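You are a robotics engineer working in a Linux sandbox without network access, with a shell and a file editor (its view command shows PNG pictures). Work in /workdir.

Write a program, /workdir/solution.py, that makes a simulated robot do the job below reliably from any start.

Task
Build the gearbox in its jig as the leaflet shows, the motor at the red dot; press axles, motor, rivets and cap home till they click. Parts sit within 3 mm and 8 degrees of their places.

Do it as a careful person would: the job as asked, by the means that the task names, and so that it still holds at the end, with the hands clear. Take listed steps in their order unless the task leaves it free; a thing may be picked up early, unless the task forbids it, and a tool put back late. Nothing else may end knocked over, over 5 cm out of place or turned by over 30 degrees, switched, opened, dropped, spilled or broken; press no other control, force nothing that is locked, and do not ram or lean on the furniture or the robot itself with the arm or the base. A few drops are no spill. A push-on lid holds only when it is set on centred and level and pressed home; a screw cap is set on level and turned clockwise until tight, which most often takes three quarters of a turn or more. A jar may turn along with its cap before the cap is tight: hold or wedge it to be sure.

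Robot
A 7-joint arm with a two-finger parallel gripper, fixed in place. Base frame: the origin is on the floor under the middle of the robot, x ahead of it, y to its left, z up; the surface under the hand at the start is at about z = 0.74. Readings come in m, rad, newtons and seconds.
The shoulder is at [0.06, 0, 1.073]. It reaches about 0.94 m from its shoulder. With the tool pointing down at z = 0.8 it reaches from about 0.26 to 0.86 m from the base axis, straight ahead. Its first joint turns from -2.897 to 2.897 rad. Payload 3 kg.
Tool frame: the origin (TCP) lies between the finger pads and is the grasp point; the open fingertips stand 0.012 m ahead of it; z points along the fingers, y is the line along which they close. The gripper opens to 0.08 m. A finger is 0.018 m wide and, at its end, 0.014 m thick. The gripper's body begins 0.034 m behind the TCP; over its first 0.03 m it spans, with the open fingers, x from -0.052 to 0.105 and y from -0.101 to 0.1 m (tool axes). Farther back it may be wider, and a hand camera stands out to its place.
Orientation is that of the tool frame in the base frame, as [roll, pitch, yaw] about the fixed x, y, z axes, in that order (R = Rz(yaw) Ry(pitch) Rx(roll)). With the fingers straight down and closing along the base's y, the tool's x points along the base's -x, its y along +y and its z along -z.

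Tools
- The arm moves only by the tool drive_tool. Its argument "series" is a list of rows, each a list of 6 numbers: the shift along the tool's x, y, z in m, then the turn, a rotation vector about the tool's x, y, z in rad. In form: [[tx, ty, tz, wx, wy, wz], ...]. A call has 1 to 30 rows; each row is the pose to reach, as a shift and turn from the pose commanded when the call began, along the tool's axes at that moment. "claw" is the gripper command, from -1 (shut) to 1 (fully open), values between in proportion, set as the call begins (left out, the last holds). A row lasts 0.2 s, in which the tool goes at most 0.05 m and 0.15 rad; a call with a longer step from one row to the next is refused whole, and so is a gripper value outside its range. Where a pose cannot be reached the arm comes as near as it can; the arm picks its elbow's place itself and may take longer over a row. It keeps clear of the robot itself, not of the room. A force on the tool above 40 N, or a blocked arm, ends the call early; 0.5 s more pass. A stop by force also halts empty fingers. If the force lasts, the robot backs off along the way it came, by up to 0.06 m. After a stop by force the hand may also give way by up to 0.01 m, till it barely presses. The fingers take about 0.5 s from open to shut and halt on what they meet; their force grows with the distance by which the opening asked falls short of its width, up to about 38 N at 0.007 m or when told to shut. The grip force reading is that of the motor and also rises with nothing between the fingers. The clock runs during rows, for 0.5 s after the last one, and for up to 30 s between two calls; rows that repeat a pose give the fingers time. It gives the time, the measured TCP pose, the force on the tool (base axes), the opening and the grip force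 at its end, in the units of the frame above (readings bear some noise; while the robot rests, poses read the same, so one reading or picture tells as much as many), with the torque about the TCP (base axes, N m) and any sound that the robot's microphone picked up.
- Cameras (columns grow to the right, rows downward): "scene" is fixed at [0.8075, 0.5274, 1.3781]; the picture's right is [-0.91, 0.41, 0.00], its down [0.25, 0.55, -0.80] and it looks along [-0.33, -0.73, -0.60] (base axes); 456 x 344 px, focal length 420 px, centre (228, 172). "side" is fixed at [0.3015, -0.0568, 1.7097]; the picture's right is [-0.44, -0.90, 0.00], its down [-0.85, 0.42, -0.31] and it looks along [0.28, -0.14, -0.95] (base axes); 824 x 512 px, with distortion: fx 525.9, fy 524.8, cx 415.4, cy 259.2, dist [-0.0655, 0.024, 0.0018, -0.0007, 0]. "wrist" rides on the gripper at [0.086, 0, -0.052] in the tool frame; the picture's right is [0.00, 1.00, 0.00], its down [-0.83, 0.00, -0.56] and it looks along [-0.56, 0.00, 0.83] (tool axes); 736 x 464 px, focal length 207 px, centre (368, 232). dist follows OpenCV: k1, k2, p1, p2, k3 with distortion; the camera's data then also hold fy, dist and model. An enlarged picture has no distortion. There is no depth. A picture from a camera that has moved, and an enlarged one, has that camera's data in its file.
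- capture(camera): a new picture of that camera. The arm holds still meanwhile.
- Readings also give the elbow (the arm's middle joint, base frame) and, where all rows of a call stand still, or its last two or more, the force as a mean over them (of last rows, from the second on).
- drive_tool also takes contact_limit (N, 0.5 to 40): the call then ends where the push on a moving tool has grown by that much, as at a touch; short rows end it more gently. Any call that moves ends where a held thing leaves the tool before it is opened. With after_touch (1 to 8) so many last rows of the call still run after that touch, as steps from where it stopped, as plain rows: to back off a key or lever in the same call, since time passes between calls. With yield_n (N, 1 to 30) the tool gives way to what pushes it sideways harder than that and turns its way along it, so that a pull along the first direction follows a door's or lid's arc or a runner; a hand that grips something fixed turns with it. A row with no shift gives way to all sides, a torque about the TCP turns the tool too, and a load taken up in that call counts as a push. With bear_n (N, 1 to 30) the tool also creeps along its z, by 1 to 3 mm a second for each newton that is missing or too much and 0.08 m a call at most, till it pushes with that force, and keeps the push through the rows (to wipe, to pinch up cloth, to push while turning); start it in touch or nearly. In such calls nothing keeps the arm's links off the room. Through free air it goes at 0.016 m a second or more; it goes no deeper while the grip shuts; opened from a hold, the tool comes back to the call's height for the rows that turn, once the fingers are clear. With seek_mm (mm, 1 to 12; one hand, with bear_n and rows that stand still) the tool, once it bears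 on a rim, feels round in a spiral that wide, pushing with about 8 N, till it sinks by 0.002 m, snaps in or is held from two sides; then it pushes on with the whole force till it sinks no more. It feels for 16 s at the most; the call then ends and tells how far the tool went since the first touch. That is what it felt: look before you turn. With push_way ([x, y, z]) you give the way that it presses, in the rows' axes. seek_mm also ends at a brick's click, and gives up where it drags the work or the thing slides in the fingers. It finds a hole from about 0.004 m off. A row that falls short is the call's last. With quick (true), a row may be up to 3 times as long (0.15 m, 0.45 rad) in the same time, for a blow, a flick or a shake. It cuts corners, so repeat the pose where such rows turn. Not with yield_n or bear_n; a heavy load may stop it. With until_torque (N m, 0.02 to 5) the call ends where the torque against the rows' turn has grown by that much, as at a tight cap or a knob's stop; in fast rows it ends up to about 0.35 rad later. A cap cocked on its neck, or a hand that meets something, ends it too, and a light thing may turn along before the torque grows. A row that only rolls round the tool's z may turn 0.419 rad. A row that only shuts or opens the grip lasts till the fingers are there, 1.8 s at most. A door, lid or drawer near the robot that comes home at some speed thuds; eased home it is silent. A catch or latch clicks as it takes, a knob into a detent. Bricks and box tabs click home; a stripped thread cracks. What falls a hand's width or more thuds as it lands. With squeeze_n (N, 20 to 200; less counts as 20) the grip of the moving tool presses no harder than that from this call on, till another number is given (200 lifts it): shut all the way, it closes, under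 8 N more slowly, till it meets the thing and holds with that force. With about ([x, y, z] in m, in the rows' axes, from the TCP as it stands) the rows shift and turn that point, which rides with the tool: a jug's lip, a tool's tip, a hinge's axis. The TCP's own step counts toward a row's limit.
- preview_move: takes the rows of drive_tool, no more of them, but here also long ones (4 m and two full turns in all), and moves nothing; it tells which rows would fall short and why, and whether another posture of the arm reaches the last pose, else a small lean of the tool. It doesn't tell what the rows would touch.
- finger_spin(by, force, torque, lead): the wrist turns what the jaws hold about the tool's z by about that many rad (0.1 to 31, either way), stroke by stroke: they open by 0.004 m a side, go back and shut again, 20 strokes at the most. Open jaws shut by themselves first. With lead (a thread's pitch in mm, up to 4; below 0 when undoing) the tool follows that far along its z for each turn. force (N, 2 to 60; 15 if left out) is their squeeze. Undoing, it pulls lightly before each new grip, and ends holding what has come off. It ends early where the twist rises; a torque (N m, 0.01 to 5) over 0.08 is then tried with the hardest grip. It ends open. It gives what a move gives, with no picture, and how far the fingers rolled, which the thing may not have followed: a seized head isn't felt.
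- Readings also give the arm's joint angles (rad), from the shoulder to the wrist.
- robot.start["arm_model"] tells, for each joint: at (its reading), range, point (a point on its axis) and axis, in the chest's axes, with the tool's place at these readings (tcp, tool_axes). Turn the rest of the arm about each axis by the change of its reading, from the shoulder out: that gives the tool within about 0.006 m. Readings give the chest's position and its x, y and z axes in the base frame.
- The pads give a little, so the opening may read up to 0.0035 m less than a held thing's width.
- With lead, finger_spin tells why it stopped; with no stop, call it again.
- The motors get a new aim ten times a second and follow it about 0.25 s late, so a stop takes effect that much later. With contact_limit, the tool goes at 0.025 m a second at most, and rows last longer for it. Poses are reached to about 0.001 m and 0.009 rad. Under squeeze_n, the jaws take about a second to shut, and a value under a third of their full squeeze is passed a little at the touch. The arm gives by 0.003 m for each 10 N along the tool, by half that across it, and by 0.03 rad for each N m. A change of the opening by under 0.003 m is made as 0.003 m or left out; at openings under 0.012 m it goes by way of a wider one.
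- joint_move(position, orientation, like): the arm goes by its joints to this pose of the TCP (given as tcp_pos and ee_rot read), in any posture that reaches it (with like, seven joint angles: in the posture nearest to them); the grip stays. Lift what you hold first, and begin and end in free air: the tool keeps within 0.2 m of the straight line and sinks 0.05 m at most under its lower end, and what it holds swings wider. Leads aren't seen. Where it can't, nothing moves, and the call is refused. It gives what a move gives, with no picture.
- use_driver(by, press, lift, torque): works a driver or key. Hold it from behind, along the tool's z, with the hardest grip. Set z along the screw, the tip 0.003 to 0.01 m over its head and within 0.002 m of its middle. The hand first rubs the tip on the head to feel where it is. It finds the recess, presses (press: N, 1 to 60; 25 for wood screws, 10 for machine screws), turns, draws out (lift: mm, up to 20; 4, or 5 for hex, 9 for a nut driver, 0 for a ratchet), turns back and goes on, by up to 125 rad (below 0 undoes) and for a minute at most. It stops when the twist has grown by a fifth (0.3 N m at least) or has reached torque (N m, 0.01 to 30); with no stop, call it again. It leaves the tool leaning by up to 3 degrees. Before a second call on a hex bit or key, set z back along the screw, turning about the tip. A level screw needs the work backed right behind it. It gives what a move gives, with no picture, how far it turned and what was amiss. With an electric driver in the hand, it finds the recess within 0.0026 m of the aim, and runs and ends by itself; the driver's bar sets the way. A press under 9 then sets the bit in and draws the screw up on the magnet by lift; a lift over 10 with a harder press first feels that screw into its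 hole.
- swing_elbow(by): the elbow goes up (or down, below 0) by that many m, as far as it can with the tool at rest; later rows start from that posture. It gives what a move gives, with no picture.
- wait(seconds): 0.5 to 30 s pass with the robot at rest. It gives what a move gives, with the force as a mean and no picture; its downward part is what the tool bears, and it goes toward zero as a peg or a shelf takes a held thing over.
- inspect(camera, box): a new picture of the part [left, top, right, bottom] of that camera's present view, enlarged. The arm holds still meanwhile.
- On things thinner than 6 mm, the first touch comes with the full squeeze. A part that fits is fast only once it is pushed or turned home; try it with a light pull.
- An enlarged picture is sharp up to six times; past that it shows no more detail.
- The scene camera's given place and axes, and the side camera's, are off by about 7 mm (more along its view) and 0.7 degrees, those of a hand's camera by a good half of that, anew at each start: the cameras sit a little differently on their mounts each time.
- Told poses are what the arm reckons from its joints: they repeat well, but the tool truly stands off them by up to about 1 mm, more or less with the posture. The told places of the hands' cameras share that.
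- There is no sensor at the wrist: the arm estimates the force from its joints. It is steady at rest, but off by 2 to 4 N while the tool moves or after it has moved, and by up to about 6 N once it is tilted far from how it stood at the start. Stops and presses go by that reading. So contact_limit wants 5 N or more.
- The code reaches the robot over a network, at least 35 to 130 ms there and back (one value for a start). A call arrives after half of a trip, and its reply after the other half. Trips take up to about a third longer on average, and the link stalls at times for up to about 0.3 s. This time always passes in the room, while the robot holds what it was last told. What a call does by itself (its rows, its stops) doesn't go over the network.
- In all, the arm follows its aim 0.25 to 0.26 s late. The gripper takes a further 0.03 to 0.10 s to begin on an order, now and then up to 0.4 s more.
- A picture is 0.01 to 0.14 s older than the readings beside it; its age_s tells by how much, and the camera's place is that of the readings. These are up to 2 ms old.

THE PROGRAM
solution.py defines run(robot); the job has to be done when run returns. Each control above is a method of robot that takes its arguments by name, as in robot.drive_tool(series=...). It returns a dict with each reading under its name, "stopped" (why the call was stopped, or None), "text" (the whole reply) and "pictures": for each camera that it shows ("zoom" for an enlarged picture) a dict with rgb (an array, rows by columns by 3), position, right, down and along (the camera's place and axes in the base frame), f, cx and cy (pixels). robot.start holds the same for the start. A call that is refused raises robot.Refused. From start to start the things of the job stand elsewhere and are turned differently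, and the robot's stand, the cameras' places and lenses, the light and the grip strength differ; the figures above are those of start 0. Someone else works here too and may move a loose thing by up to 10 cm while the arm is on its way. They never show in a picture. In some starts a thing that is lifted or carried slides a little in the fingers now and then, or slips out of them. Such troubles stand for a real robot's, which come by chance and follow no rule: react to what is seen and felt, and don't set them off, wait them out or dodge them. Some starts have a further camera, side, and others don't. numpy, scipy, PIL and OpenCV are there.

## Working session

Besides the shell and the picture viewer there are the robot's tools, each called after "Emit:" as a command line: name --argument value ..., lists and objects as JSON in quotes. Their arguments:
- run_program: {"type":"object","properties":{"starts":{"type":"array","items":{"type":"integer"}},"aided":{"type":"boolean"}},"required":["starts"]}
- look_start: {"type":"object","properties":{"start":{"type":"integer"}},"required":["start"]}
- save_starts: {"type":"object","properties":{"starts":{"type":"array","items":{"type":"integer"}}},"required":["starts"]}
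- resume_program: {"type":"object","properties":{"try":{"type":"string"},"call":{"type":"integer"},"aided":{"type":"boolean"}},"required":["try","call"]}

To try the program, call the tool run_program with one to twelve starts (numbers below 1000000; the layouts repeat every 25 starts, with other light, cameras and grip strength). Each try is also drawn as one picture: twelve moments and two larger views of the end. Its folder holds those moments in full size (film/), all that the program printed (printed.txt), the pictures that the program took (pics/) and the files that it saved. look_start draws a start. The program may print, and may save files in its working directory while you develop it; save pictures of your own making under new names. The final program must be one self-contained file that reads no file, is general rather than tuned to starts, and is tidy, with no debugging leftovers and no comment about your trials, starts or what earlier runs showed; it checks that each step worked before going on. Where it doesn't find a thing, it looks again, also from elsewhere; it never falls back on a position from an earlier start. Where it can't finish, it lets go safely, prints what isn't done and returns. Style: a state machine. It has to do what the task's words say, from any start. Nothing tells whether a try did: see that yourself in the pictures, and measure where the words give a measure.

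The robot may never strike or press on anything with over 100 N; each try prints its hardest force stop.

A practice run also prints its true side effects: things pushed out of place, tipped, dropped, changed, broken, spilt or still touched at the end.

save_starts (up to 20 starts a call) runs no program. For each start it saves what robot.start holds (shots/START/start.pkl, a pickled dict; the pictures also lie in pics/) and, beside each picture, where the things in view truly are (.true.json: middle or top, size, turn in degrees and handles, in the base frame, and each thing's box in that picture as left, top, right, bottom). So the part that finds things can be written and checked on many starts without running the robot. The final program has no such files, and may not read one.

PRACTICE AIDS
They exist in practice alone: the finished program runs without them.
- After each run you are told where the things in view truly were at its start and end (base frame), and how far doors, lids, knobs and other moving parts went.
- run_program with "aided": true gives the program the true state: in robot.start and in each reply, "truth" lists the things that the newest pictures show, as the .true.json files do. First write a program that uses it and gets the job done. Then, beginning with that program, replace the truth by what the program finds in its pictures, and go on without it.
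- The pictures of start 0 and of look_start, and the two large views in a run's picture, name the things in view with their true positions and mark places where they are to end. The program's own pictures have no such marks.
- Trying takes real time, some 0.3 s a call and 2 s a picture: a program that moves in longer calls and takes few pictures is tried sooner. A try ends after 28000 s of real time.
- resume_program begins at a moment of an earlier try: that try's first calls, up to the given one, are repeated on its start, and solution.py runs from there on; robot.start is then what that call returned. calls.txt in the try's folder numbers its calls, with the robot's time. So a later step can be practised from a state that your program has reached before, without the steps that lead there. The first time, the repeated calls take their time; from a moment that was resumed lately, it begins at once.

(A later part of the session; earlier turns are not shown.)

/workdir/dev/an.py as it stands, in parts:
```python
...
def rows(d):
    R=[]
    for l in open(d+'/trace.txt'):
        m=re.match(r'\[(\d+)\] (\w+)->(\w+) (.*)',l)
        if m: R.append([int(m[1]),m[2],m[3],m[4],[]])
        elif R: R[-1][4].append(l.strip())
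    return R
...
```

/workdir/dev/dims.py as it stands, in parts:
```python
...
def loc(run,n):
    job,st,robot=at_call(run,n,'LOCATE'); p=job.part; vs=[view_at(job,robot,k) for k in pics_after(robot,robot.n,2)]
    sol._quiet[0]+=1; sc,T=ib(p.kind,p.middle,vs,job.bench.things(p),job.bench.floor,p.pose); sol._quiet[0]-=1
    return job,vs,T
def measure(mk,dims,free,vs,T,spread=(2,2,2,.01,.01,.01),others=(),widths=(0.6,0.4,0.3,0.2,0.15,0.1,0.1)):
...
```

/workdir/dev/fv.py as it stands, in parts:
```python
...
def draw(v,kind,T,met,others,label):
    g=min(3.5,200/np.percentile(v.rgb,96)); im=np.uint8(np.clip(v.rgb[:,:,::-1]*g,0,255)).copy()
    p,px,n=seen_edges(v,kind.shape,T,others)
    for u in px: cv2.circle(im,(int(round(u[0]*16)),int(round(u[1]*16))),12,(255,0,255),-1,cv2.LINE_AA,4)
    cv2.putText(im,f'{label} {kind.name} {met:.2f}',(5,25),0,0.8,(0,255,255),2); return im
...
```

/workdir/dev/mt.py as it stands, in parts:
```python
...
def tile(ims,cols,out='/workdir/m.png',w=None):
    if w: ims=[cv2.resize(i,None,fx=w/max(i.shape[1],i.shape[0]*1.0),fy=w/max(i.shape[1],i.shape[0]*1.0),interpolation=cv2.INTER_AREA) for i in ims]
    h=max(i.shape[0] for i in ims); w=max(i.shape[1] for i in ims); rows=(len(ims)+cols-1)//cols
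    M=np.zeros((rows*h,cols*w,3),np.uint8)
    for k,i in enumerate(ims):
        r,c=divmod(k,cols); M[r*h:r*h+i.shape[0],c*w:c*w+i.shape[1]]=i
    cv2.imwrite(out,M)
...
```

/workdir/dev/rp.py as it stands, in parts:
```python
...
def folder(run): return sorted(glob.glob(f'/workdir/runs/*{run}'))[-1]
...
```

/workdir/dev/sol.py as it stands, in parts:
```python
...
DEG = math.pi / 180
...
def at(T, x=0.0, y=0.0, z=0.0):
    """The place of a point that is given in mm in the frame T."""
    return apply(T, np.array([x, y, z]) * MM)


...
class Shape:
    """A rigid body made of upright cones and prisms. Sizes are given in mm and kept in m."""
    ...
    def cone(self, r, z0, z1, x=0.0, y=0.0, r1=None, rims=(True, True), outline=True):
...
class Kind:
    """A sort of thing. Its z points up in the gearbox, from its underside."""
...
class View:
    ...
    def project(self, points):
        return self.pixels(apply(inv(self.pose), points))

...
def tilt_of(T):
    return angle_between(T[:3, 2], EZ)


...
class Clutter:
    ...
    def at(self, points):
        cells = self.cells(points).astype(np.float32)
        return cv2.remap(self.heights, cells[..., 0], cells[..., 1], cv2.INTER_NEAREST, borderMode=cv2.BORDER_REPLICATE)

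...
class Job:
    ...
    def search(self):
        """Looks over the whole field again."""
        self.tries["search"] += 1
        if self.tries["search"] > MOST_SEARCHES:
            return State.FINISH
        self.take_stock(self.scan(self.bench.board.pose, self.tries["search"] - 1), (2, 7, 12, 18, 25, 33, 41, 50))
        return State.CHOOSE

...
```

```bash
cd /workdir/dev; cat > t46.py <<'E'
from dims import *
from an import rows
def mk(d):
    s=Shape(0.3,'dark').cone(d['rs'],d['c'],d['zj'],rims=(False,False)).cone(d['rs']-d['c'],0,d['c'],r1=d['rs'],rims=(True,False))
    return s.cone(d['rh'],d['zj'],d['top']-d['c2']).cone(d['rh'],d['top']-d['c2'],d['top'],r1=d['rh']-d['c2'],rims=(False,True))
ims=[]; res=[]
for d in ('020_start0','020_start2','021_start10','021_start9'):
    cnt=0
    for n,a,b,s,sub in rows(folder(d)):
        if a=='LOCATE' and b=='PLAN' and s.startswith('rivet') and re.search(r' t(8\d|9\d|180) ',s) and cnt<4 if (re:=__import__('re')) else 0:
            job,vs,T=loc(d,n); cnt+=1
            D,T2=measure(mk,dict(rs=1.8,c=0.6,zj=9,rh=4.75,top=16,c2=0.6),['rs','c','zj','rh','top','c2'],vs,T,(2,2,2,5,5,5)); print(d,n,'%.0f'%(tilt_of(T2)/DEG)); res.append(list(D.values()))
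            if cnt==1:
                im=draw(vs[0],Kind('r',mk(D)),T2,0,(),''); c=vs[0].project(at(T2,z=8)).astype(int); ims.append(cv2.resize(im[max(c[1]-110,0):c[1]+110,c[0]-130:c[0]+130],None,fx=2.4,fy=2.4))
print(np.median(res,0)); tile(ims,2,w=620)
E
python t46.py
```

```text
met 0.64 {'rs': 1.81, 'c': 0.84, 'zj': 8.8, 'rh': 4.9, 'top': 15.93, 'c2': 0.02} 020_start0 370 92
met 0.67 {'rs': 1.87, 'c': 1.21, 'zj': 9.26, 'rh': 4.93, 'top': 16.32, 'c2': 1.01} 020_start0 384 90
met 0.66 {'rs': 1.8, 'c': 0.05, 'zj': 8.36, 'rh': 4.98, 'top': 15.42, 'c2': 1.0} 020_start0 422 90
met 0.71 {'rs': 1.8, 'c': -0.04, 'zj': 8.31, 'rh': 4.9, 'top': 15.43, 'c2': 1.01} 020_start0 436 89
met 0.69 {'rs': 1.88, 'c': 0.91, 'zj': 8.99, 'rh': 4.93, 'top': 15.08, 'c2': -0.01} 020_start2 378 90
met 0.76 {'rs': 1.89, 'c': 0.83, 'zj': 9.02, 'rh': 4.96, 'top': 15.12, 'c2': -0.01} 020_start2 387 90
met 0.68 {'rs': 1.8, 'c': 1.06, 'zj': 9.16, 'rh': 4.89, 'top': 16.21, 'c2': 1.02} 020_start2 401 90
met 0.75 {'rs': 1.9, 'c': 0.33, 'zj': 8.65, 'rh': 4.97, 'top': 15.72, 'c2': 1.02} 020_start2 441 90
met 0.76 {'rs': 1.84, 'c': 0.79, 'zj': 9.03, 'rh': 4.93, 'top': 15.53, 'c2': 0.26} 021_start10 521 91
met 0.72 {'rs': 1.85, 'c': 0.77, 'zj': 8.98, 'rh': 4.96, 'top': 16.03, 'c2': 1.02} 021_start10 536 90
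met 0.76 {'rs': 1.85, 'c': 0.82, 'zj': 8.98, 'rh': 4.92, 'top': 16.05, 'c2': 1.01} 021_start10 550 90
met 0.63 {'rs': 1.74, 'c': 0.71, 'zj': 8.96, 'rh': 4.95, 'top': 16.0, 'c2': 1.01} 021_start10 556 90
met 0.66 {'rs': 1.83, 'c': 0.95, 'zj': 9.13, 'rh': 4.94, 'top': 16.22, 'c2': 1.0} 021_start9 466 90
met 0.69 {'rs': 1.83, 'c': -0.02, 'zj': 8.35, 'rh': 4.93, 'top': 15.48, 'c2': 1.02} 021_start9 480 89
met 0.69 {'rs': 1.88, 'c': 1.24, 'zj': 9.21, 'rh': 4.94, 'top': 16.26, 'c2': 1.03} 021_start9 494 90
met 0.72 {'rs': 1.94, 'c': 0.01, 'zj': 8.21, 'rh': 4.99, 'top': 14.47, 'c2': 0.02} 021_start9 557 180
[ 1.843  0.807  8.976  4.934 15.822  1.01 ]
```

View /workdir/m.png

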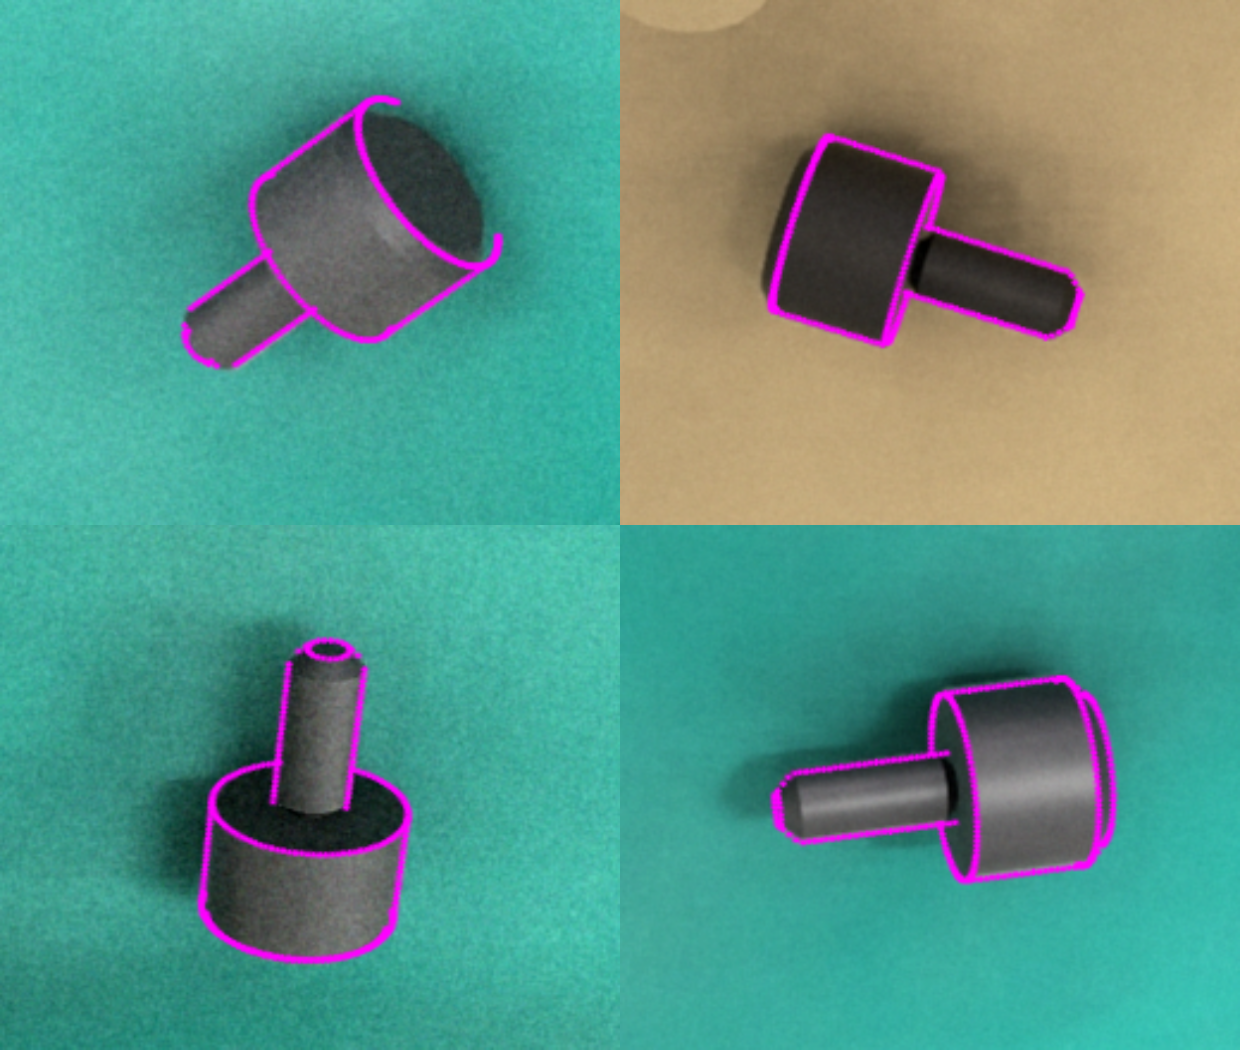

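```bash
cd /workdir && wc src/* && cat src/a_head.py src/b_shape.py src/c_models.py
```

```text
   106    370   2666 src/a_head.py
   147    967   7095 src/b_shape.py
   164    894   6775 src/c_models.py
   206   1267   9885 src/d_view.py
   208   1177   9938 src/e_arm.py
   248   1840  12754 src/f_plan.py
   103    588   4844 src/g_eyes.py
   302   2221  16867 src/h_find.py
   225   1604  12368 src/i_bench.py
   551   3125  26817 src/j_job.py
  2260  14053 110009 total
"""Builds the note feed gearbox in its jig, in the order of the leaflet."""
import itertools
import math
import re
from collections import Counter
from dataclasses import dataclass, replace
from enum import Enum, auto
from functools import cached_property
from operator import itemgetter

import cv2
import numpy as np
from scipy import fft, ndimage
from scipy.spatial.transform import Rotation

MM = 1e-3
DEG = math.pi / 180
EX, EY, EZ = np.eye(3)
first, second = itemgetter(0), itemgetter(1)


# ---------------------------------------------------------------- poses

def unit(v):
    v = np.asarray(v, float)
    return v / (np.linalg.norm(v, axis=-1, keepdims=True) + 1e-12)


def rot(vec):
    return cv2.Rodrigues(np.asarray(vec, float))[0]


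def rotvec(R):
    return Rotation.from_matrix(R[:3, :3]).as_rotvec()


def pose(p=(0, 0, 0), R=None):
    T = np.eye(4)
    T[:3, 3] = p
    if R is not None:
        T[:3, :3] = R
    return T


def flat_pose(x, y, z, yaw):
    return pose((x, y, z), rot(EZ * yaw))


def inv(T):
    return pose(-T[:3, :3].T @ T[:3, 3], T[:3, :3].T)


def apply(T, points):
    return np.asarray(points, float) @ T[:3, :3].T + T[:3, 3]


def at(T, x=0.0, y=0.0, z=0.0):
    """The place of a point that is given in mm in the frame T."""
    return apply(T, np.array([x, y, z]) * MM)


def moved(T, shift):
    return pose(T[:3, 3] + shift, T[:3, :3])


def nudged(T, step):
    """T shifted by step[:3] and turned by step[3:] about its origin, in the parent's axes."""
    return pose(T[:3, 3] + step[:3], rot(step[3:]) @ T[:3, :3])


def line_between(a, b, step, turn=0.14):
    """Poses on the straight way from a to b, no farther apart than a step (m) and a turn (rad)."""
    change = np.r_[b[:3, 3] - a[:3, 3], rotvec(b @ inv(a))]
    count = max(1, math.ceil(np.linalg.norm(change[:3]) / step), math.ceil(np.linalg.norm(change[3:]) / turn))
    return [nudged(a, change * (i + 1) / count) for i in range(count)]


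def heading(T):
    return math.atan2(T[1, 0], T[0, 0])


def wrap(angle):
    return (angle + math.pi) % (2 * math.pi) - math.pi


def direction(angle):
    return np.array([math.cos(angle), math.sin(angle), 0.0])


def angle_between(a, b):
    return math.acos(np.clip(np.dot(unit(a), unit(b)), -1, 1))


def frame_along(z, x=None):
    """Axes whose z is given and whose x lies as near to the given one as it can."""
    z = unit(z)
    if x is None or np.linalg.norm(np.cross(z, unit(x))) < 1e-3:
        x = EX if abs(z[0]) < 0.8 else EY
    y = unit(np.cross(z, x))
    return np.column_stack([np.cross(y, z), y, z])


def distance(a, b):
    return float(np.linalg.norm(np.asarray(a) - np.asarray(b)))


# ---------------------------------------------------------------- solids

def circle(count):
    angles = np.arange(count) * 2 * math.pi / count
    return np.column_stack([np.cos(angles), np.sin(angles), 0 * angles])


class Shape:
    """A rigid body made of upright cones and prisms. Sizes are given in mm and kept in m."""

    def __init__(self, spacing=1.5, *colours):
        self.spacing = spacing * MM
        self.brush = colours
        self.colours = []
        self.cones = []
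        self.prisms = []
        self.outlines = []
        self.blocks = []
        self.points = np.zeros((0, 3))
        self.tangents = np.zeros((0, 3))

    def paint(self, *colours):
        """Sets the colours in which the next blocks may show."""
        self.brush = colours
        return self

    def _block(self, corners):
        self.blocks.append(np.array(corners) * MM)
        self.colours.append(self.brush)

    def _add(self, points, tangents):
        self.points = np.vstack([self.points, points])
        self.tangents = np.vstack([self.tangents, tangents])
        return self

    def ring(self, r, z, x=0.0, y=0.0):
        radial = circle(max(12, int(2 * math.pi * r * MM / self.spacing)))
        return self._add((radial * r + (x, y, z)) * MM, np.cross(EZ, radial))

    def line(self, a, b):
        a, b = np.array(a) * MM, np.array(b) * MM
        n = max(1, int(distance(a, b) / self.spacing))
        t = (np.arange(n)[:, None] + 0.5) / n
        return self._add(a + t * (b - a), np.tile(unit(b - a), (n, 1)))

    def cone(self, r, z0, z1, x=0.0, y=0.0, r1=None, rims=(True, True), outline=True):
        r1 = r if r1 is None else r1
        self.cones.append(np.array([x, y, r, r1, z0, z1]) * MM)
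        if outline:
            self.outlines.append((*self.cones[-1], 1.0))
        self._block(np.vstack([circle(20) * r + (x, y, z0), circle(20) * r1 + (x, y, z1)]))
        for drawn, radius, z in zip(rims, (r, r1), (z0, z1)):
            if drawn:
                self.ring(radius, z, x, y)
        return self

    def prism(self, corners, z0, z1, rims=(True, True), uprights=None):
        """Corners run counter-clockwise; uprights lists those whose upright edge shows."""
        corners = np.array(corners, float)
        following = np.roll(corners, -1, axis=0)
        normals = unit(np.column_stack([following[:, 1] - corners[:, 1], corners[:, 0] - following[:, 0]]))
        normals = np.vstack([np.column_stack([normals, 0 * normals[:, 0]]), -EZ, EZ])
        offsets = np.r_[(normals[:-2, :2] * corners).sum(1), -z0, z1] * MM
        self.prisms.append((normals, offsets))
        self._block([(*corner, z) for z in (z0, z1) for corner in corners])
        for i, (a, b) in enumerate(zip(corners, following)):
            for drawn, z in zip(rims, (z0, z1)):
                if drawn:
                    self.line((*a, z), (*b, z))
            if uprights is None or i in uprights:
                self.line((*a, z0), (*a, z1))
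        return self

    def box(self, xs, ys, zs, **options):
        (x0, x1), (y0, y1) = sorted(xs), sorted(ys)
        return self.prism([(x0, y0), (x1, y0), (x1, y1), (x0, y1)], *zs, **options)

    def barrel(self, r, half, z0, z1, rims=(True, True)):
        """A cylinder with two flats, at x = half and x = -half."""
        angles = np.linspace(-1, 1, 9) * math.asin(half / r)
        side = np.column_stack([-np.sin(angles), np.cos(angles)]) * r
        self.outlines.append((0.0, 0.0, r * MM, r * MM, z0 * MM, z1 * MM, half / r))
        return self.prism(np.vstack([side, -side]), z0, z1, rims, uprights=(0, 8, 9, 17))

    def teeth(self, count, z0, z1, phase=0.0):
        """A gear of module 1: its solid core, the top edges of its teeth and the feet of their tips."""
        r = count / 2
        flank = [(r - 1.25, 0.8 + count / 180), (r, 0.78), (r + 1, 0.35)]
        tooth = [(x, -y, 0) for x, y in flank] + [(x, y, 0) for x, y in flank[::-1]]
        corners = [rot(EZ * 2 * math.pi * (i + phase) / count) @ corner for i in range(count) for corner in tooth]
        for i, (a, b) in enumerate(zip(corners, corners[1:] + corners[:1])):
            for z in (z0, z1) if i % 6 == 2 and z0 == 0 else (z1,):
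                self.line(a + z * EZ, b + z * EZ)
        return self.cone(r - 1.25, z0, z1, rims=(False, False), outline=False)

    def include(self, other, shift=(0, 0, 0), rims=True):
        """Adds another body, shifted by some mm."""
        x, y, z = shift = np.array(shift) * MM
        self.cones += [cone + (x, y, 0, 0, z, z) for cone in other.cones]
        self.outlines += [np.add(outline, (x, y, 0, 0, z, z, 0)) for outline in other.outlines]
        self.prisms += [(normals, offsets + normals @ shift) for normals, offsets in other.prisms]
        return self._add(other.points + shift, other.tangents) if rims else self

    @cached_property
    def corners(self):
        return np.vstack(self.blocks)

    def edges(self, eye):
        """Points and tangents of all edges, with the cones' outlines as seen from eye."""
        points, tangents = [self.points], [self.tangents]
        for x, y, r0, r1, z0, z1, widest in self.outlines:
            away = math.hypot(eye[0] - x, eye[1] - y)
            cosine = (r0 + (r1 - r0) * (eye[2] - z0) / (z1 - z0)) / max(away, 1e-9)
            if abs(cosine) > 0.97:
                continue
            n = max(1, int((z1 - z0) / self.spacing))
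            t = (np.arange(n)[:, None] + 0.5) / n
            for side in (-1, 1):
                radial = direction(math.atan2(eye[1] - y, eye[0] - x) + side * math.acos(cosine))
                a, b = radial * r0 + (x, y, z0), radial * r1 + (x, y, z1)
                if abs(radial[0]) <= widest:
                    points.append(a + t * (b - a))
                    tangents.append(np.tile(unit(b - a), (n, 1)))
        return np.vstack(points), np.vstack(tangents)

    def hides(self, points, eye, grow=-0.15 * MM):
        """Which of the points this body hides from eye."""
        ray = eye - points
        hidden = np.zeros(len(points), bool)
        rise = np.where(np.abs(ray[:, 2]) < 1e-9, 1e-9, ray[:, 2])
        for x, y, r0, r1, z0, z1 in self.cones:
            ta, tb = (z0 - grow - points[:, 2]) / rise, (z1 + grow - points[:, 2]) / rise
            lo, hi = np.maximum(np.minimum(ta, tb), 0), np.minimum(np.maximum(ta, tb), 1)
            start = points[:, :2] - (x, y)
            nearest = -(start * ray[:, :2]).sum(1) / ((ray[:, :2] ** 2).sum(1) + 1e-12)
            t = np.clip(nearest, lo, np.maximum(lo, hi))
            radius = r0 + (r1 - r0) * np.clip((points[:, 2] + t * rise - z0) / (z1 - z0), 0, 1)
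            hidden |= (lo < hi) & (np.linalg.norm(start + t[:, None] * ray[:, :2], axis=1) < radius + grow)
        for normals, offsets in self.prisms:
            speed = ray @ normals.T
            speed[np.abs(speed) < 1e-12] = 1e-12
            t = (offsets + grow - points @ normals.T) / speed
            lo = np.where(speed < 0, t, 0).max(1).clip(0)
            hidden |= lo < np.where(speed > 0, t, 1).min(1).clip(None, 1)
        return hidden


# ---------------------------------------------------------------- the kit (sizes in mm)

AXLE_X = (-30, -6, 18, 42)
BOSS_TOPS = (10, 14, 18, 22)
POSTS = ((-60.5, -21), (-60.5, 21), (60.5, -21), (60.5, 21))
MOTOR_X = -53
AXLE_CUPS = [(-126 + 36 * i, -58) for i in range(4)]
RIVET_CUPS = [(18 + 36 * i, -58) for i in range(4)]
GEAR_PEGS = [(-125 + 50 * i, 55) for i in range(4)]
MOTOR_RING = (-125, -2)
JIG_TOP = 8
RED_DOT = (-82.7, 0, JIG_TOP)
LEAFLET_LEAN = 28 * DEG
SIDES = (-1, 1)
TOP_ONLY, NO_RIMS = (False, True), (False, False)
MIRROR = ("pale", "beige", "mat", "dark")


def board_shape():
    shape = Shape(2.0, "beige").box((-155, 155), (-85, 85), (0, 6))
    for place in AXLE_CUPS:
        shape.cone(5.5, 6, 17, *place).ring(2.36, 17, *place)
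    for place in RIVET_CUPS:
        shape.cone(4.4, 6, 18, *place).ring(2.4, 18, *place)
    for place in GEAR_PEGS:
        shape.cone(5.8, 6, 14, *place)
    return shape.paint("beige", "dark").cone(9.4, 6, 17, *MOTOR_RING).ring(6.4, 17, *MOTOR_RING)


def jig_shape():
    shape = Shape(2.0, "pale").box((-87.5, 87.5), (-45.5, 45.5), (0, 8))
    shape.paint("red").cone(4, 7, 8, RED_DOT[0], rims=TOP_ONLY, outline=False).paint("dark", "pale")
    for x, y in itertools.product(SIDES, SIDES):
        for chamfer, zs, rims in ((0, (8, 12), (True, False)), (2, (12, 14), TOP_ONLY)):
            shape.box((54.4 * x, 75.4 * x), ((27.4 + chamfer) * y, 34.4 * y), zs, rims=rims)
            shape.box(((68.4 + chamfer) * x, 75.4 * x), (13.4 * y, 34.4 * y), zs, rims=rims)
    return shape


def case_shape():
    shape = Shape(1.5, "dark").box((-68, 68), (-27, 27), (0, 4))
    shape.box((65.2, 68), (-16, 16), (4, 14), rims=TOP_ONLY)
    shape.box((-64.7, -61), (-10.3, 10.3), (4, 25), rims=TOP_ONLY, uprights=())
    for side in SIDES:
        shape.box((-55, 55), (24.2 * side, 27 * side), (4, 14), rims=TOP_ONLY)
        shape.box((-61, -48), (10.3 * side, 13 * side), (4, 25), rims=TOP_ONLY)
    for place in POSTS:
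        shape.cone(5.5, 4, 34, *place).ring(3.1, 34, *place)
    for x, top in zip(AXLE_X, BOSS_TOPS):
        shape.cone(4.1, 4, top, x).ring(2.45, top, x)
    return shape


def plate_shape():
    shape = Shape(1.5, "sky").box((-68, 68), (-27, 27), (0, 3)).ring(11.63, 3, -52).ring(4.76, 3, AXLE_X[3])
    for place in POSTS:
        shape.ring(2.36, 3, *place)
    for x in AXLE_X[:3]:
        shape.ring(2.03, 3, x)
    return shape


def rest_shape():
    shape = Shape(1.5, "beige").box((-48, 48), (-8, 8), (0, 9))
    for side in SIDES:
        shape.box((30.5 * side, 38.5 * side), (-32, 32), (0, 9))
    return shape


def wheel_shape(colour):
    return Shape(0.8, colour).cone(16.75, 0, 3, outline=False).cone(19, 0, 3, outline=False)


def with_shaft(shape):
    return shape.cone(3.9, 3, 27).cone(2.5, 27, 33)


def axle_shape():
    shape = Shape(0.6, "pale").cone(0.8, 0, 0.7, r1=1.5).cone(1.5, 32.3, 33, r1=0.8)
    return shape.paint(*MIRROR).cone(1.5, 0.7, 32.3, rims=NO_RIMS)


def motor_shape():
    shape = Shape(0.7, "pale").barrel(10.1, 7.2, 26.7, 31.7).cone(3, 31.7, 33.3)
    for side in SIDES:
        for x in SIDES:
            shape.line((x, 6 * side, 31.9), (x, 6 * side, 34.7))
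    shape.paint(*MIRROR).barrel(10.1, 7.2, 7.2, 26.7, rims=(True, False))
    return shape.paint("brass", "yellow").cone(5.6, 0, 4.9, rims=NO_RIMS)


@dataclass(eq=False)
class Kind:
    """A sort of thing. Its z points up in the gearbox, from its underside."""
    name: str
    shape: Shape
    height: float = 0.0
    width: float = 0.0      # between the pads
    band: tuple = ()        # the stretch of z that the pads may hold
    length: float = 0.0     # of the flat sides that the pads hold; 0 for a small part
    shelf: float = 0.0      # the top of a wheel that the fingers must stay above
    flips: bool = False     # alike at both ends
    flats: bool = False     # a small part that is not round
    glint: tuple = ()       # the pale streak on a mirror-like part that lies: its x upward, half its width, its ends
    toothed: Shape = None   # a gear's shape with its teeth
    pitch: float = 0.0      # the turn in degrees after which the teeth repeat

    @property
    def round(self):
        return not self.length and not self.flats

    @cached_property
    def radius(self):
        """Of the ball about its middle that holds it, in m."""
        return float(np.linalg.norm(self.shape.corners - EZ * self.height / 2 * MM, axis=1).max())


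@dataclass(eq=False)
class Thing:
    kind: Kind
    pose: np.ndarray
    score: float = 1.0      # how sure it is that it is there

    @property
    def middle(self):
        return at(self.pose, z=self.kind.height / 2)

    @property
    def solid(self):
        return self.kind.shape, self.pose

    @property
    def blocks(self):
        return [apply(self.pose, block) for block in self.kind.shape.blocks]

    def hides(self, points, eye):
        return self.kind.shape.hides(apply(inv(self.pose), points), apply(inv(self.pose), eye))


def sleeve(colour, height):
    shape = Shape(0.5, colour).cone(5, 0, height).ring(2.7, 0).ring(2.7, height)
    return Kind(colour + " sleeve", shape, height, 9.6, (0, height), flips=True)


BOARD, JIG, REST = Kind("board", board_shape()), Kind("jig", jig_shape()), Kind("plate rest", rest_shape())
CASE = Kind("case", case_shape(), 34, 54, (1, 14), length=110)
POST = Kind("post", Shape().cone(5.5, 25, 34), 34, 11, (25, 34), shelf=25)
PLATE = Kind("plate", plate_shape(), 3, 54, (0, 3), length=136)
AXLE = Kind("axle", axle_shape(), 33, 3, (1, 32), flips=True, glint=(0.5, 1.0, 1, 32))
GEAR = Kind("white gear", wheel_shape("pale").cone(4.75, 3, 7.5, outline=False).ring(7, 7.5).ring(1.7, 7.5),
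            7.5, 10.5, (3, 7.5), shelf=3, toothed=Shape(0.8).teeth(36, 0, 3, 0.5).teeth(12, 3, 7.5).ring(1.7, 7.5), pitch=30)
OUTPUT = Kind("output gear", with_shaft(wheel_shape("orange")), 33, 7.8, (3, 27), shelf=3,
              toothed=with_shaft(Shape(0.8).teeth(36, 0, 3)), pitch=10)
MOTOR = Kind("motor", motor_shape(), 32, 20, (8, 31.5), flats=True, glint=(7.2, 6.5, 7.5, 26.7))
SLEEVES = [sleeve("red", 16), sleeve("yellow", 12), sleeve("blue", 8)]
RIVET = Kind("rivet", Shape(0.5, "dark").cone(1.8, 0.6, 9).cone(4.75, 9, 15.4), 16, 9.5, (9, 16))
ROLLER = Kind("roller", Shape(0.8, "dark").cone(10.9, 0, 12).ring(4.6, 0).ring(4.6, 12), 12, 21, (0, 12), flips=True)
CAP = Kind("cap", Shape(0.6, "green").cone(7, 0, 8).cone(7, 8, 9, r1=6, rims=TOP_ONLY).ring(2.7, 0), 9, 14, (0, 8.5))

# A finger, with x outward from its pad and y toward its tip: what it hides, and the edges that show best.
FINGER = Shape().box((0, 14.5), (-6.5, 11.5), (-9, 9)).prism([(8, -6), (12, -40), (28, -40), (28, -20), (15, -5)], -11, 11)
PALM = Shape().box((-53, 22), (-104, 104), (-100, -34))
```

```bash
cd /workdir && cat src/j_job.py | head -330
```

```text
# ---------------------------------------------------------------- the job

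class State(Enum):
    SURVEY = auto()
    SEARCH = auto()
    CHOOSE = auto()
    VERIFY = auto()
    LOCATE = auto()
    PLAN = auto()
    PICK = auto()
    CARRY = auto()
    ALIGN = auto()
    INSERT = auto()
    PRESS = auto()
    WITHDRAW = auto()
    RELEASE = auto()
    CHECK = auto()
    FINISH = auto()
    DONE = auto()


STATIONS = ((-280, -400), (-280, -250), (-280, -100), (-100, -100), (80, -100), (80, -250), (-100, -250),
            (80, -400), (-100, -400))
# Where a part that has met a rim is tried next, in mm toward the camera and across.
RETRIES = ((0, 0), (0, 0), (0.8, 0), (-0.8, 0), (0, 0.8), (0, -0.8), (1.6, 0), (-1.6, 0),
           (1, 1.2), (-1, -1.2), (1, -1.2), (-1, 1.2))
SURE = 0.5              # a part that scores less from afar may be something else
MOST_LOOKS = 24         # for one step of the leaflet
MOST_SEARCHES = 6


class Job:
    """The state machine. Each state is the method of its name and returns the state that follows."""

    def __init__(self, robot):
        self.robot = robot
        self.arm = Arm(robot)
        self.eyes = Eyes(robot, self.arm)
        self.bench = None
        self.first_views = []   # of the whole field
        self.views = []         # the latest such
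        self.doubted = []       # kinds and places at which a part was not found or could not be taken
        self.mislaid = set()    # the kinds of which a part has been dropped or has gone from its place
        self.step = None
        self.part = None        # the part that is being worked on
        self.aside = False      # whether that part is only in the way
        self.guided = False     # whether it stands in its guide, short of its seat
        self.move = None
        self.held = None        # the part's pose in the tool while it is held
        self.grip = 0.0         # the opening on it
        self.shift = np.zeros(3)    # of this try from where the goal was measured
        self.error = np.eye(4)  # what makes told poses true at the goal
        self.begin_step(STEPS[0])

    def run(self):
        state = State.SURVEY
        while state is not State.DONE:
            state = self.enter(state)

    def enter(self, state):
        return getattr(self, state.name.lower())()

    def begin_step(self, step):
        self.step = step
        self.tries = Counter()
        self.looked_from = []
        self.arm.clicked = False

    # ------------------------------------------------------------ moving and looking

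    def travel(self, T, gap=None, again=True):
        """Goes up, over and down to a pose by the shortest way that has room. Tells whether it arrived."""
        arm, bench = self.arm, self.bench
        if arm.contorted:
            self.straighten()
        relief = bench.overview(self.part if self.held is not None else None)
        load = [BODY, finger_points(0, max(arm.gap, gap or 0) / MM)]
        if self.held is not None:
            load.append(apply(self.held, self.part.kind.shape.corners))
        load = np.vstack(load)

        def routes():
            if min(arm.aim[2, 3], T[2, 3]) > bench.floor + 0.065:
                yield [T]
            for hubs, height in itertools.product(((), (0,), (1,), (0, 1)), (0.09, 0.13, 0.2, 0.28)):
                ends = [moved(P, EZ * max(0.0, bench.floor + height - P[2, 3])) for P in (arm.aim, T)]
                middle = [pose(bench.free_spot() + EZ * height, ends[i][:3, :3]) for i in hubs]
                yield [ends[0], *middle, ends[1], T]

        best = (np.inf,)
        for route in routes():
            poses = np.array(arm.path(route, 0.015))
            tight, wide = relief.room(carried(poses, load))
            risk = 8 * (wide < 8 * MM).sum() + 200 * (tight < 0).sum() + 200 * (arm.joints.solve(poses)[1] < 0.03).sum()
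            best = min(best, (risk + len(poses), route), key=first)
            if risk == 0:
                break
        stopped = arm.move(*best[1], rest=2, gap=gap)
        if stopped and again:
            self.straighten()
            return self.travel(T, gap, False)
        if stopped:
            bench.failed.append(T)
        return not stopped

    def straighten(self):
        """Takes the arm back to its usual posture, high above the middle of the field."""
        arm, bench = self.arm, self.bench
        bearing = arm.joints.bearing(at(bench.board.pose, -100, -200))
        hub = (arm.joints.shoulder + 0.55 * direction(bearing)) * (1, 1, 0) + (bench.floor + 0.22) * EZ
        risen = nudged(arm.aim, np.r_[0, 0, max(bench.floor + 0.17 - arm.aim[2, 3], 0.03), arm.wrist_bend])
        arm.move(risen, speed=0.02)
        arm.move(pose(hub, arm.aim[:3, :3]))
        arm.unwind(pose(hub, tool_axes(bearing)))

    def rise(self, height):
        return self.arm.move(moved(self.arm.aim, EZ * height), speed=0.012, rest=1)

    def photo(self, points, margin):
        return self.bench.clutter.mark(self.eyes.look(points, margin))

    def scan(self, board, round_):
        """Pictures of the whole field; each round takes them from other places."""
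        dx, dy, yaw = ((0, 0, 0), (-60, 50, 25), (-30, -30, -25))[round_ % 3]
        R = tool_axes(heading(board) + (90 + yaw) * DEG)
        views = []
        for i, (x, y) in enumerate(STATIONS):
            place = at(board, x + dx, y + dy, 200) - R[:, 0] * 0.087
            excess = distance(place[:2], self.arm.joints.shoulder[:2]) - 0.76
            T = pose(place - max(excess, 0.0) * direction(self.arm.joints.bearing(place)), R)
            if self.bench:
                self.travel(T if yaw else self.first_views[i].tool)
            else:
                self.arm.move(T, rest=2)
            views.append(self.eyes.look_down())
        return views

    def take_stock(self, views, levels):
        """Finds the loose parts and the clutter in pictures of the whole field. What is new in them counts most."""
        bench, board = self.bench, self.bench.board.pose
        self.views, wanted = views, bench.wanted()
        bench.loose = [part for part in bench.loose if part.kind is AXLE and part.score > SURE]
        for kind in filter(wanted.get, (CASE, PLATE)):
            met, T = spot_slab(kind, views, board, bench.things())
            if met > 0.35:
                bench.loose.append(Thing(kind, T))
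        if len(bench.fixtures) < 3:
            bench.fixtures += [Thing(REST, flat_pose(*part.pose[:2, 3], bench.floor, heading(part.pose)))
                               for part in bench.loose if part.kind is PLATE]
        stale = [view is not old and distance(view.eye, old.eye) < 25 * MM and view.unchanged(old, bench.floor + 8 * MM)
                 for view, old in zip(views, self.first_views)]
        for least, kinds in ((80, (OUTPUT, GEAR, ROLLER)), (36, (CAP, *SLEEVES, MOTOR)), (26, (RIVET, AXLE))):
            bench.clutter = Clutter(views, board, bench.things(), least)
            for kind in kinds:
                missing = wanted[kind] - sum(part.kind is kind for part in bench.loose)
                doubted = [place for other, place in self.doubted if other is kind]
                for view, same in zip(views, stale):
                    bench.clutter.mark(view).weight *= 1 - 0.5 * same * (kind in self.mislaid)
                if missing > 0:
                    parts = find_parts(kind, missing, views, board, bench.things(), levels, doubted)
                    bench.loose += parts[:missing]
                    bench.spares[kind] = parts[missing:missing + 3]
        bench.clutter = Clutter(views, board, bench.things(), 16)

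    def measure(self):
        """Looks at the part from two sides and corrects its pose. Tells whether it is there."""
        bench, part = self.bench, self.part
        views = []
        for T in sorted(bench.look_poses(part, self.eyes, self.looked_from), key=lambda T: distance(T, self.arm.aim)):
            self.travel(T)
            views.append(self.photo(part.middle, 1.3 * part.kind.radius + 0.01))
        if not views:
            return False
        if bench.built and bench.on_jig(part):
            error, _ = bench.register(views, bench.jig)
            for view in views:
                view.pose = error @ view.pose
        if part.kind.length:
            solids = [thing.solid for thing in bench.things(part)]
            T, _ = fit_pose(views, part.kind, part.pose, (5, 5, 3, 1, 1, 4), (4, 2.5, 1.5), solids)
            T, score = fit_pose(views, part.kind, T, (2, 2, 2, 3, 3, 2), (1.5, 1, 0.6, 0.4, 0.25), solids)
        else:
            score, T = identify(part.kind, part.middle, views, bench.things(part), bench.floor, part.pose)
        if score < 0.5 - 0.015 * self.tries["search"]:
            self.looked_from += [view.eye for view in views]
            return False
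        part.pose, part.score = T, 1.0
        return True

    def give_up_place(self):
        """Forgets where the part was thought to be. Tells whether the latest search has another place for it."""
        bench, part = self.bench, self.part
        self.doubted.append((part.kind, part.middle))
        bench.loose.remove(part)
        if not bench.spares.get(part.kind):
            return False
        bench.loose.append(bench.spares[part.kind].pop(0))
        bench.clutter = Clutter(self.views, bench.board.pose, bench.things(), 16)
        return True

    def close_up(self, fixture, points):
        """A close picture of some points on the jig or the board; also measures the error of told poses there."""
        views = [self.photo(np.vstack(fixture.blocks), 3 * MM), self.photo(points, 8 * MM)]
        self.error, _ = self.bench.register(views, fixture)
        return views[1]

    def find_in_hand(self, view):
        """Measures how the part sits between the fingers; it may have slid down in them, or swung about them."""
        kind, T, axes = self.part.kind, view.tool @ self.held, frame_along(-EZ, view.tool[:3, 0])
        found = fit_pose([view], kind, T, (0.5, 0.3, 0.25, 0.5, 1, 0.5), (0.8, 0.5, 0.35, 0.25, 0.15), axes=axes)
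        pads, loose = pose(at(view.tool, z=6)), (0.7, 0.3, 1.5, 0.7, 4, 0.7)
        swings = (0, 8, -8, 16, -16, 24, -24, 32, -32) if found[1] < 0.7 else (0,)
        starts = [moved(pads @ pose(R=rot(axes[:, 1] * swing * DEG)) @ inv(pads) @ T, -EZ * depth * MM)
                  for swing in swings for depth in (0, 2.5, 5, 8)]
        plain = replace(kind, toothed=None, pitch=0)
        rough = sorted((fit_pose([view], plain, start, loose, (1.2, 0.8, 0.5), axes=axes) for start in starts), key=second)
        slid = max((fit_pose([view], kind, start, loose, (0.6, 0.35, 0.25, 0.15), axes=axes) for start, _ in rough[-3:]), key=second)
        T, met = slid if slid[1] > found[1] + 0.08 else found
        if met > 0.3:
            self.held = inv(view.tool) @ T

    def in_hand(self):
        """The present hold, as the only way to take the part."""
        self.part.pose = self.arm.aim @ self.held
        return [[Grasp(0.0, self.arm.aim, self.part.pose, self.move.width)]]

    def lower(self, tool, enough):
        """Lowers the tool to a pose, or to so far above it, easing the part past a rim. Tells whether it got there."""
        arm = self.arm
        for _ in range(4):
            touched = arm.creep(tool, 7, 1.2 * MM)
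            short = arm.pose[2, 3] - tool[2, 3]
            if not touched or short < enough:
                return True
            if self.lost() or arm.press(9, min(short, 2.5 * MM)) < min(short - 0.7 * MM, 1.5 * MM):
                break
        return False

    def set_down(self):
        """Lowers what is held onto a free spot till it touches, and lets go."""
        arm = self.arm
        spot = pose(self.bench.free_spot(self.part), tool_axes(yaw_and_lean(arm.aim)[0]))
        self.travel(moved(spot, 0.07 * EZ))
        arm.creep(moved(arm.aim, EZ * (spot[2, 3] + 13 * MM - arm.aim[2, 3])), 7, 1.5 * MM)
        arm.grip(self.grip + OPENING * MM)
        self.held = None
        self.rise(50 * MM)

    def offset_from_seat(self):
        """The part's distance from its seat sideways and upward (mm), and its turn from it (degrees)."""
        kind, seat = self.part.kind, self.bench.seat(self.step)
        shift = (self.part.middle - at(seat, z=kind.height / 2)) / MM
        turn = min(angle_between(T[:3, 2], self.part.pose[:3, 2]) if kind.round else
                   np.linalg.norm(rotvec(inv(T) @ self.part.pose)) for T in alike_poses(kind, seat, 1))
        return math.hypot(*shift[:2]), shift[2], turn / DEG

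    def judge(self):
        """Decides from the part's measured pose what it needs next."""
        self.guided = False
        if self.aside or self.part.kind is not self.step.kind:
            return State.PLAN
        across, above, turn = self.offset_from_seat()
        if across > 2.5 or turn > 10 or above > self.step.entry - 0.5:
            return State.PLAN
        fast = self.arm.clicked or not self.step.clicks or self.tries["press"] >= 2
        if fast and above < (2.0 if self.arm.clicked else 1.3) and turn < 5:
            self.part.pose = self.bench.seat(self.step)
            self.bench.loose.remove(self.part)
            self.bench.built[self.step] = self.part
            return State.CHOOSE
        self.guided = self.tries["home"] < 2 * self.tries["seat"] + 1
        return State.PLAN

    def lost(self):
        return self.arm.gap < max(0.7 * MM, self.grip - 3 * MM)

    # ------------------------------------------------------------ the states

    def survey(self):
        """Finds the bench and how the camera sits on the hand, then every part."""
        arm, eyes = self.arm, self.eyes
        views = [View(picture) for picture in self.robot.start["pictures"].values()]
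        for turn in (0, -50, 100, -150, 200):
            if turn:
                centre = pose(arm.joints.shoulder)
                arm.move(centre @ flat_pose(0, 0, 0, turn * DEG) @ inv(centre) @ arm.aim, rest=1)
                views = [View(self.robot.capture(camera=name)["pictures"][name]) for name in ("wrist", "scene")]
            score, rough = max((spot_board([view], flat_pose(0, 0, TABLE, 0), (-1000, 1000), (-1000, 1000), 10, 5)
                                for view in views), key=first)
            if score > 1.1:
                break
        else:
            return State.FINISH
        views = self.scan(rough, self.tries["survey"])
        fingers = []
        for gap in (0.016, 0.07):
            arm.move(pose(at(rough, -150, -330, 90), arm.aim[:3, :3]), gap=gap, rest=3)
            fingers.append(eyes.look_at_fingers())
        eyes.fit_place(fingers)
        for view in views:
            eyes.correct(view)
        _, rough = spot_board(views, rough, (-260, 260), (-200, 200), 3, 2)
        board = Thing(BOARD, fit_pose(views, BOARD, rough, (5, 5, 3, 0.01, 0.01, 2), (4, 2.5, 1.5))[0])
        met = eyes.fit_turn(views, [board], (2, 1.2, 0.8, 0.5))
        eyes.balance(views, board)
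        jig_met, T = spot_slab(JIG, views, board.pose, [board])
        if min(met, jig_met) < 0.45:
            self.tries["survey"] += 1
            return State.SURVEY if self.tries["survey"] < 3 else State.FINISH
        jig = Thing(JIG, T)
        eyes.fit_place(fingers)
        eyes.fit_turn(views, [board, jig], (1, 0.6, 0.4, 0.3))
        self.bench = Bench(arm.joints, board, jig)
        self.bench.loose = [Thing(AXLE, board.pose @ pose(np.r_[place, HOLDERS[AXLE][1]] * MM)) for place in AXLE_CUPS]
        self.first_views = views
        self.take_stock(views, (5, 11, 17, 25))
        return State.CHOOSE

    def search(self):
        """Looks over the whole field again."""
        self.tries["search"] += 1
        if self.tries["search"] > MOST_SEARCHES:
            return State.FINISH
        self.take_stock(self.scan(self.bench.board.pose, self.tries["search"] - 1), (2, 7, 12, 18, 25, 33, 41, 50))
        return State.CHOOSE

    def choose(self):
        """Takes the next part of the leaflet in turn, after whatever else lies on the jig.
```

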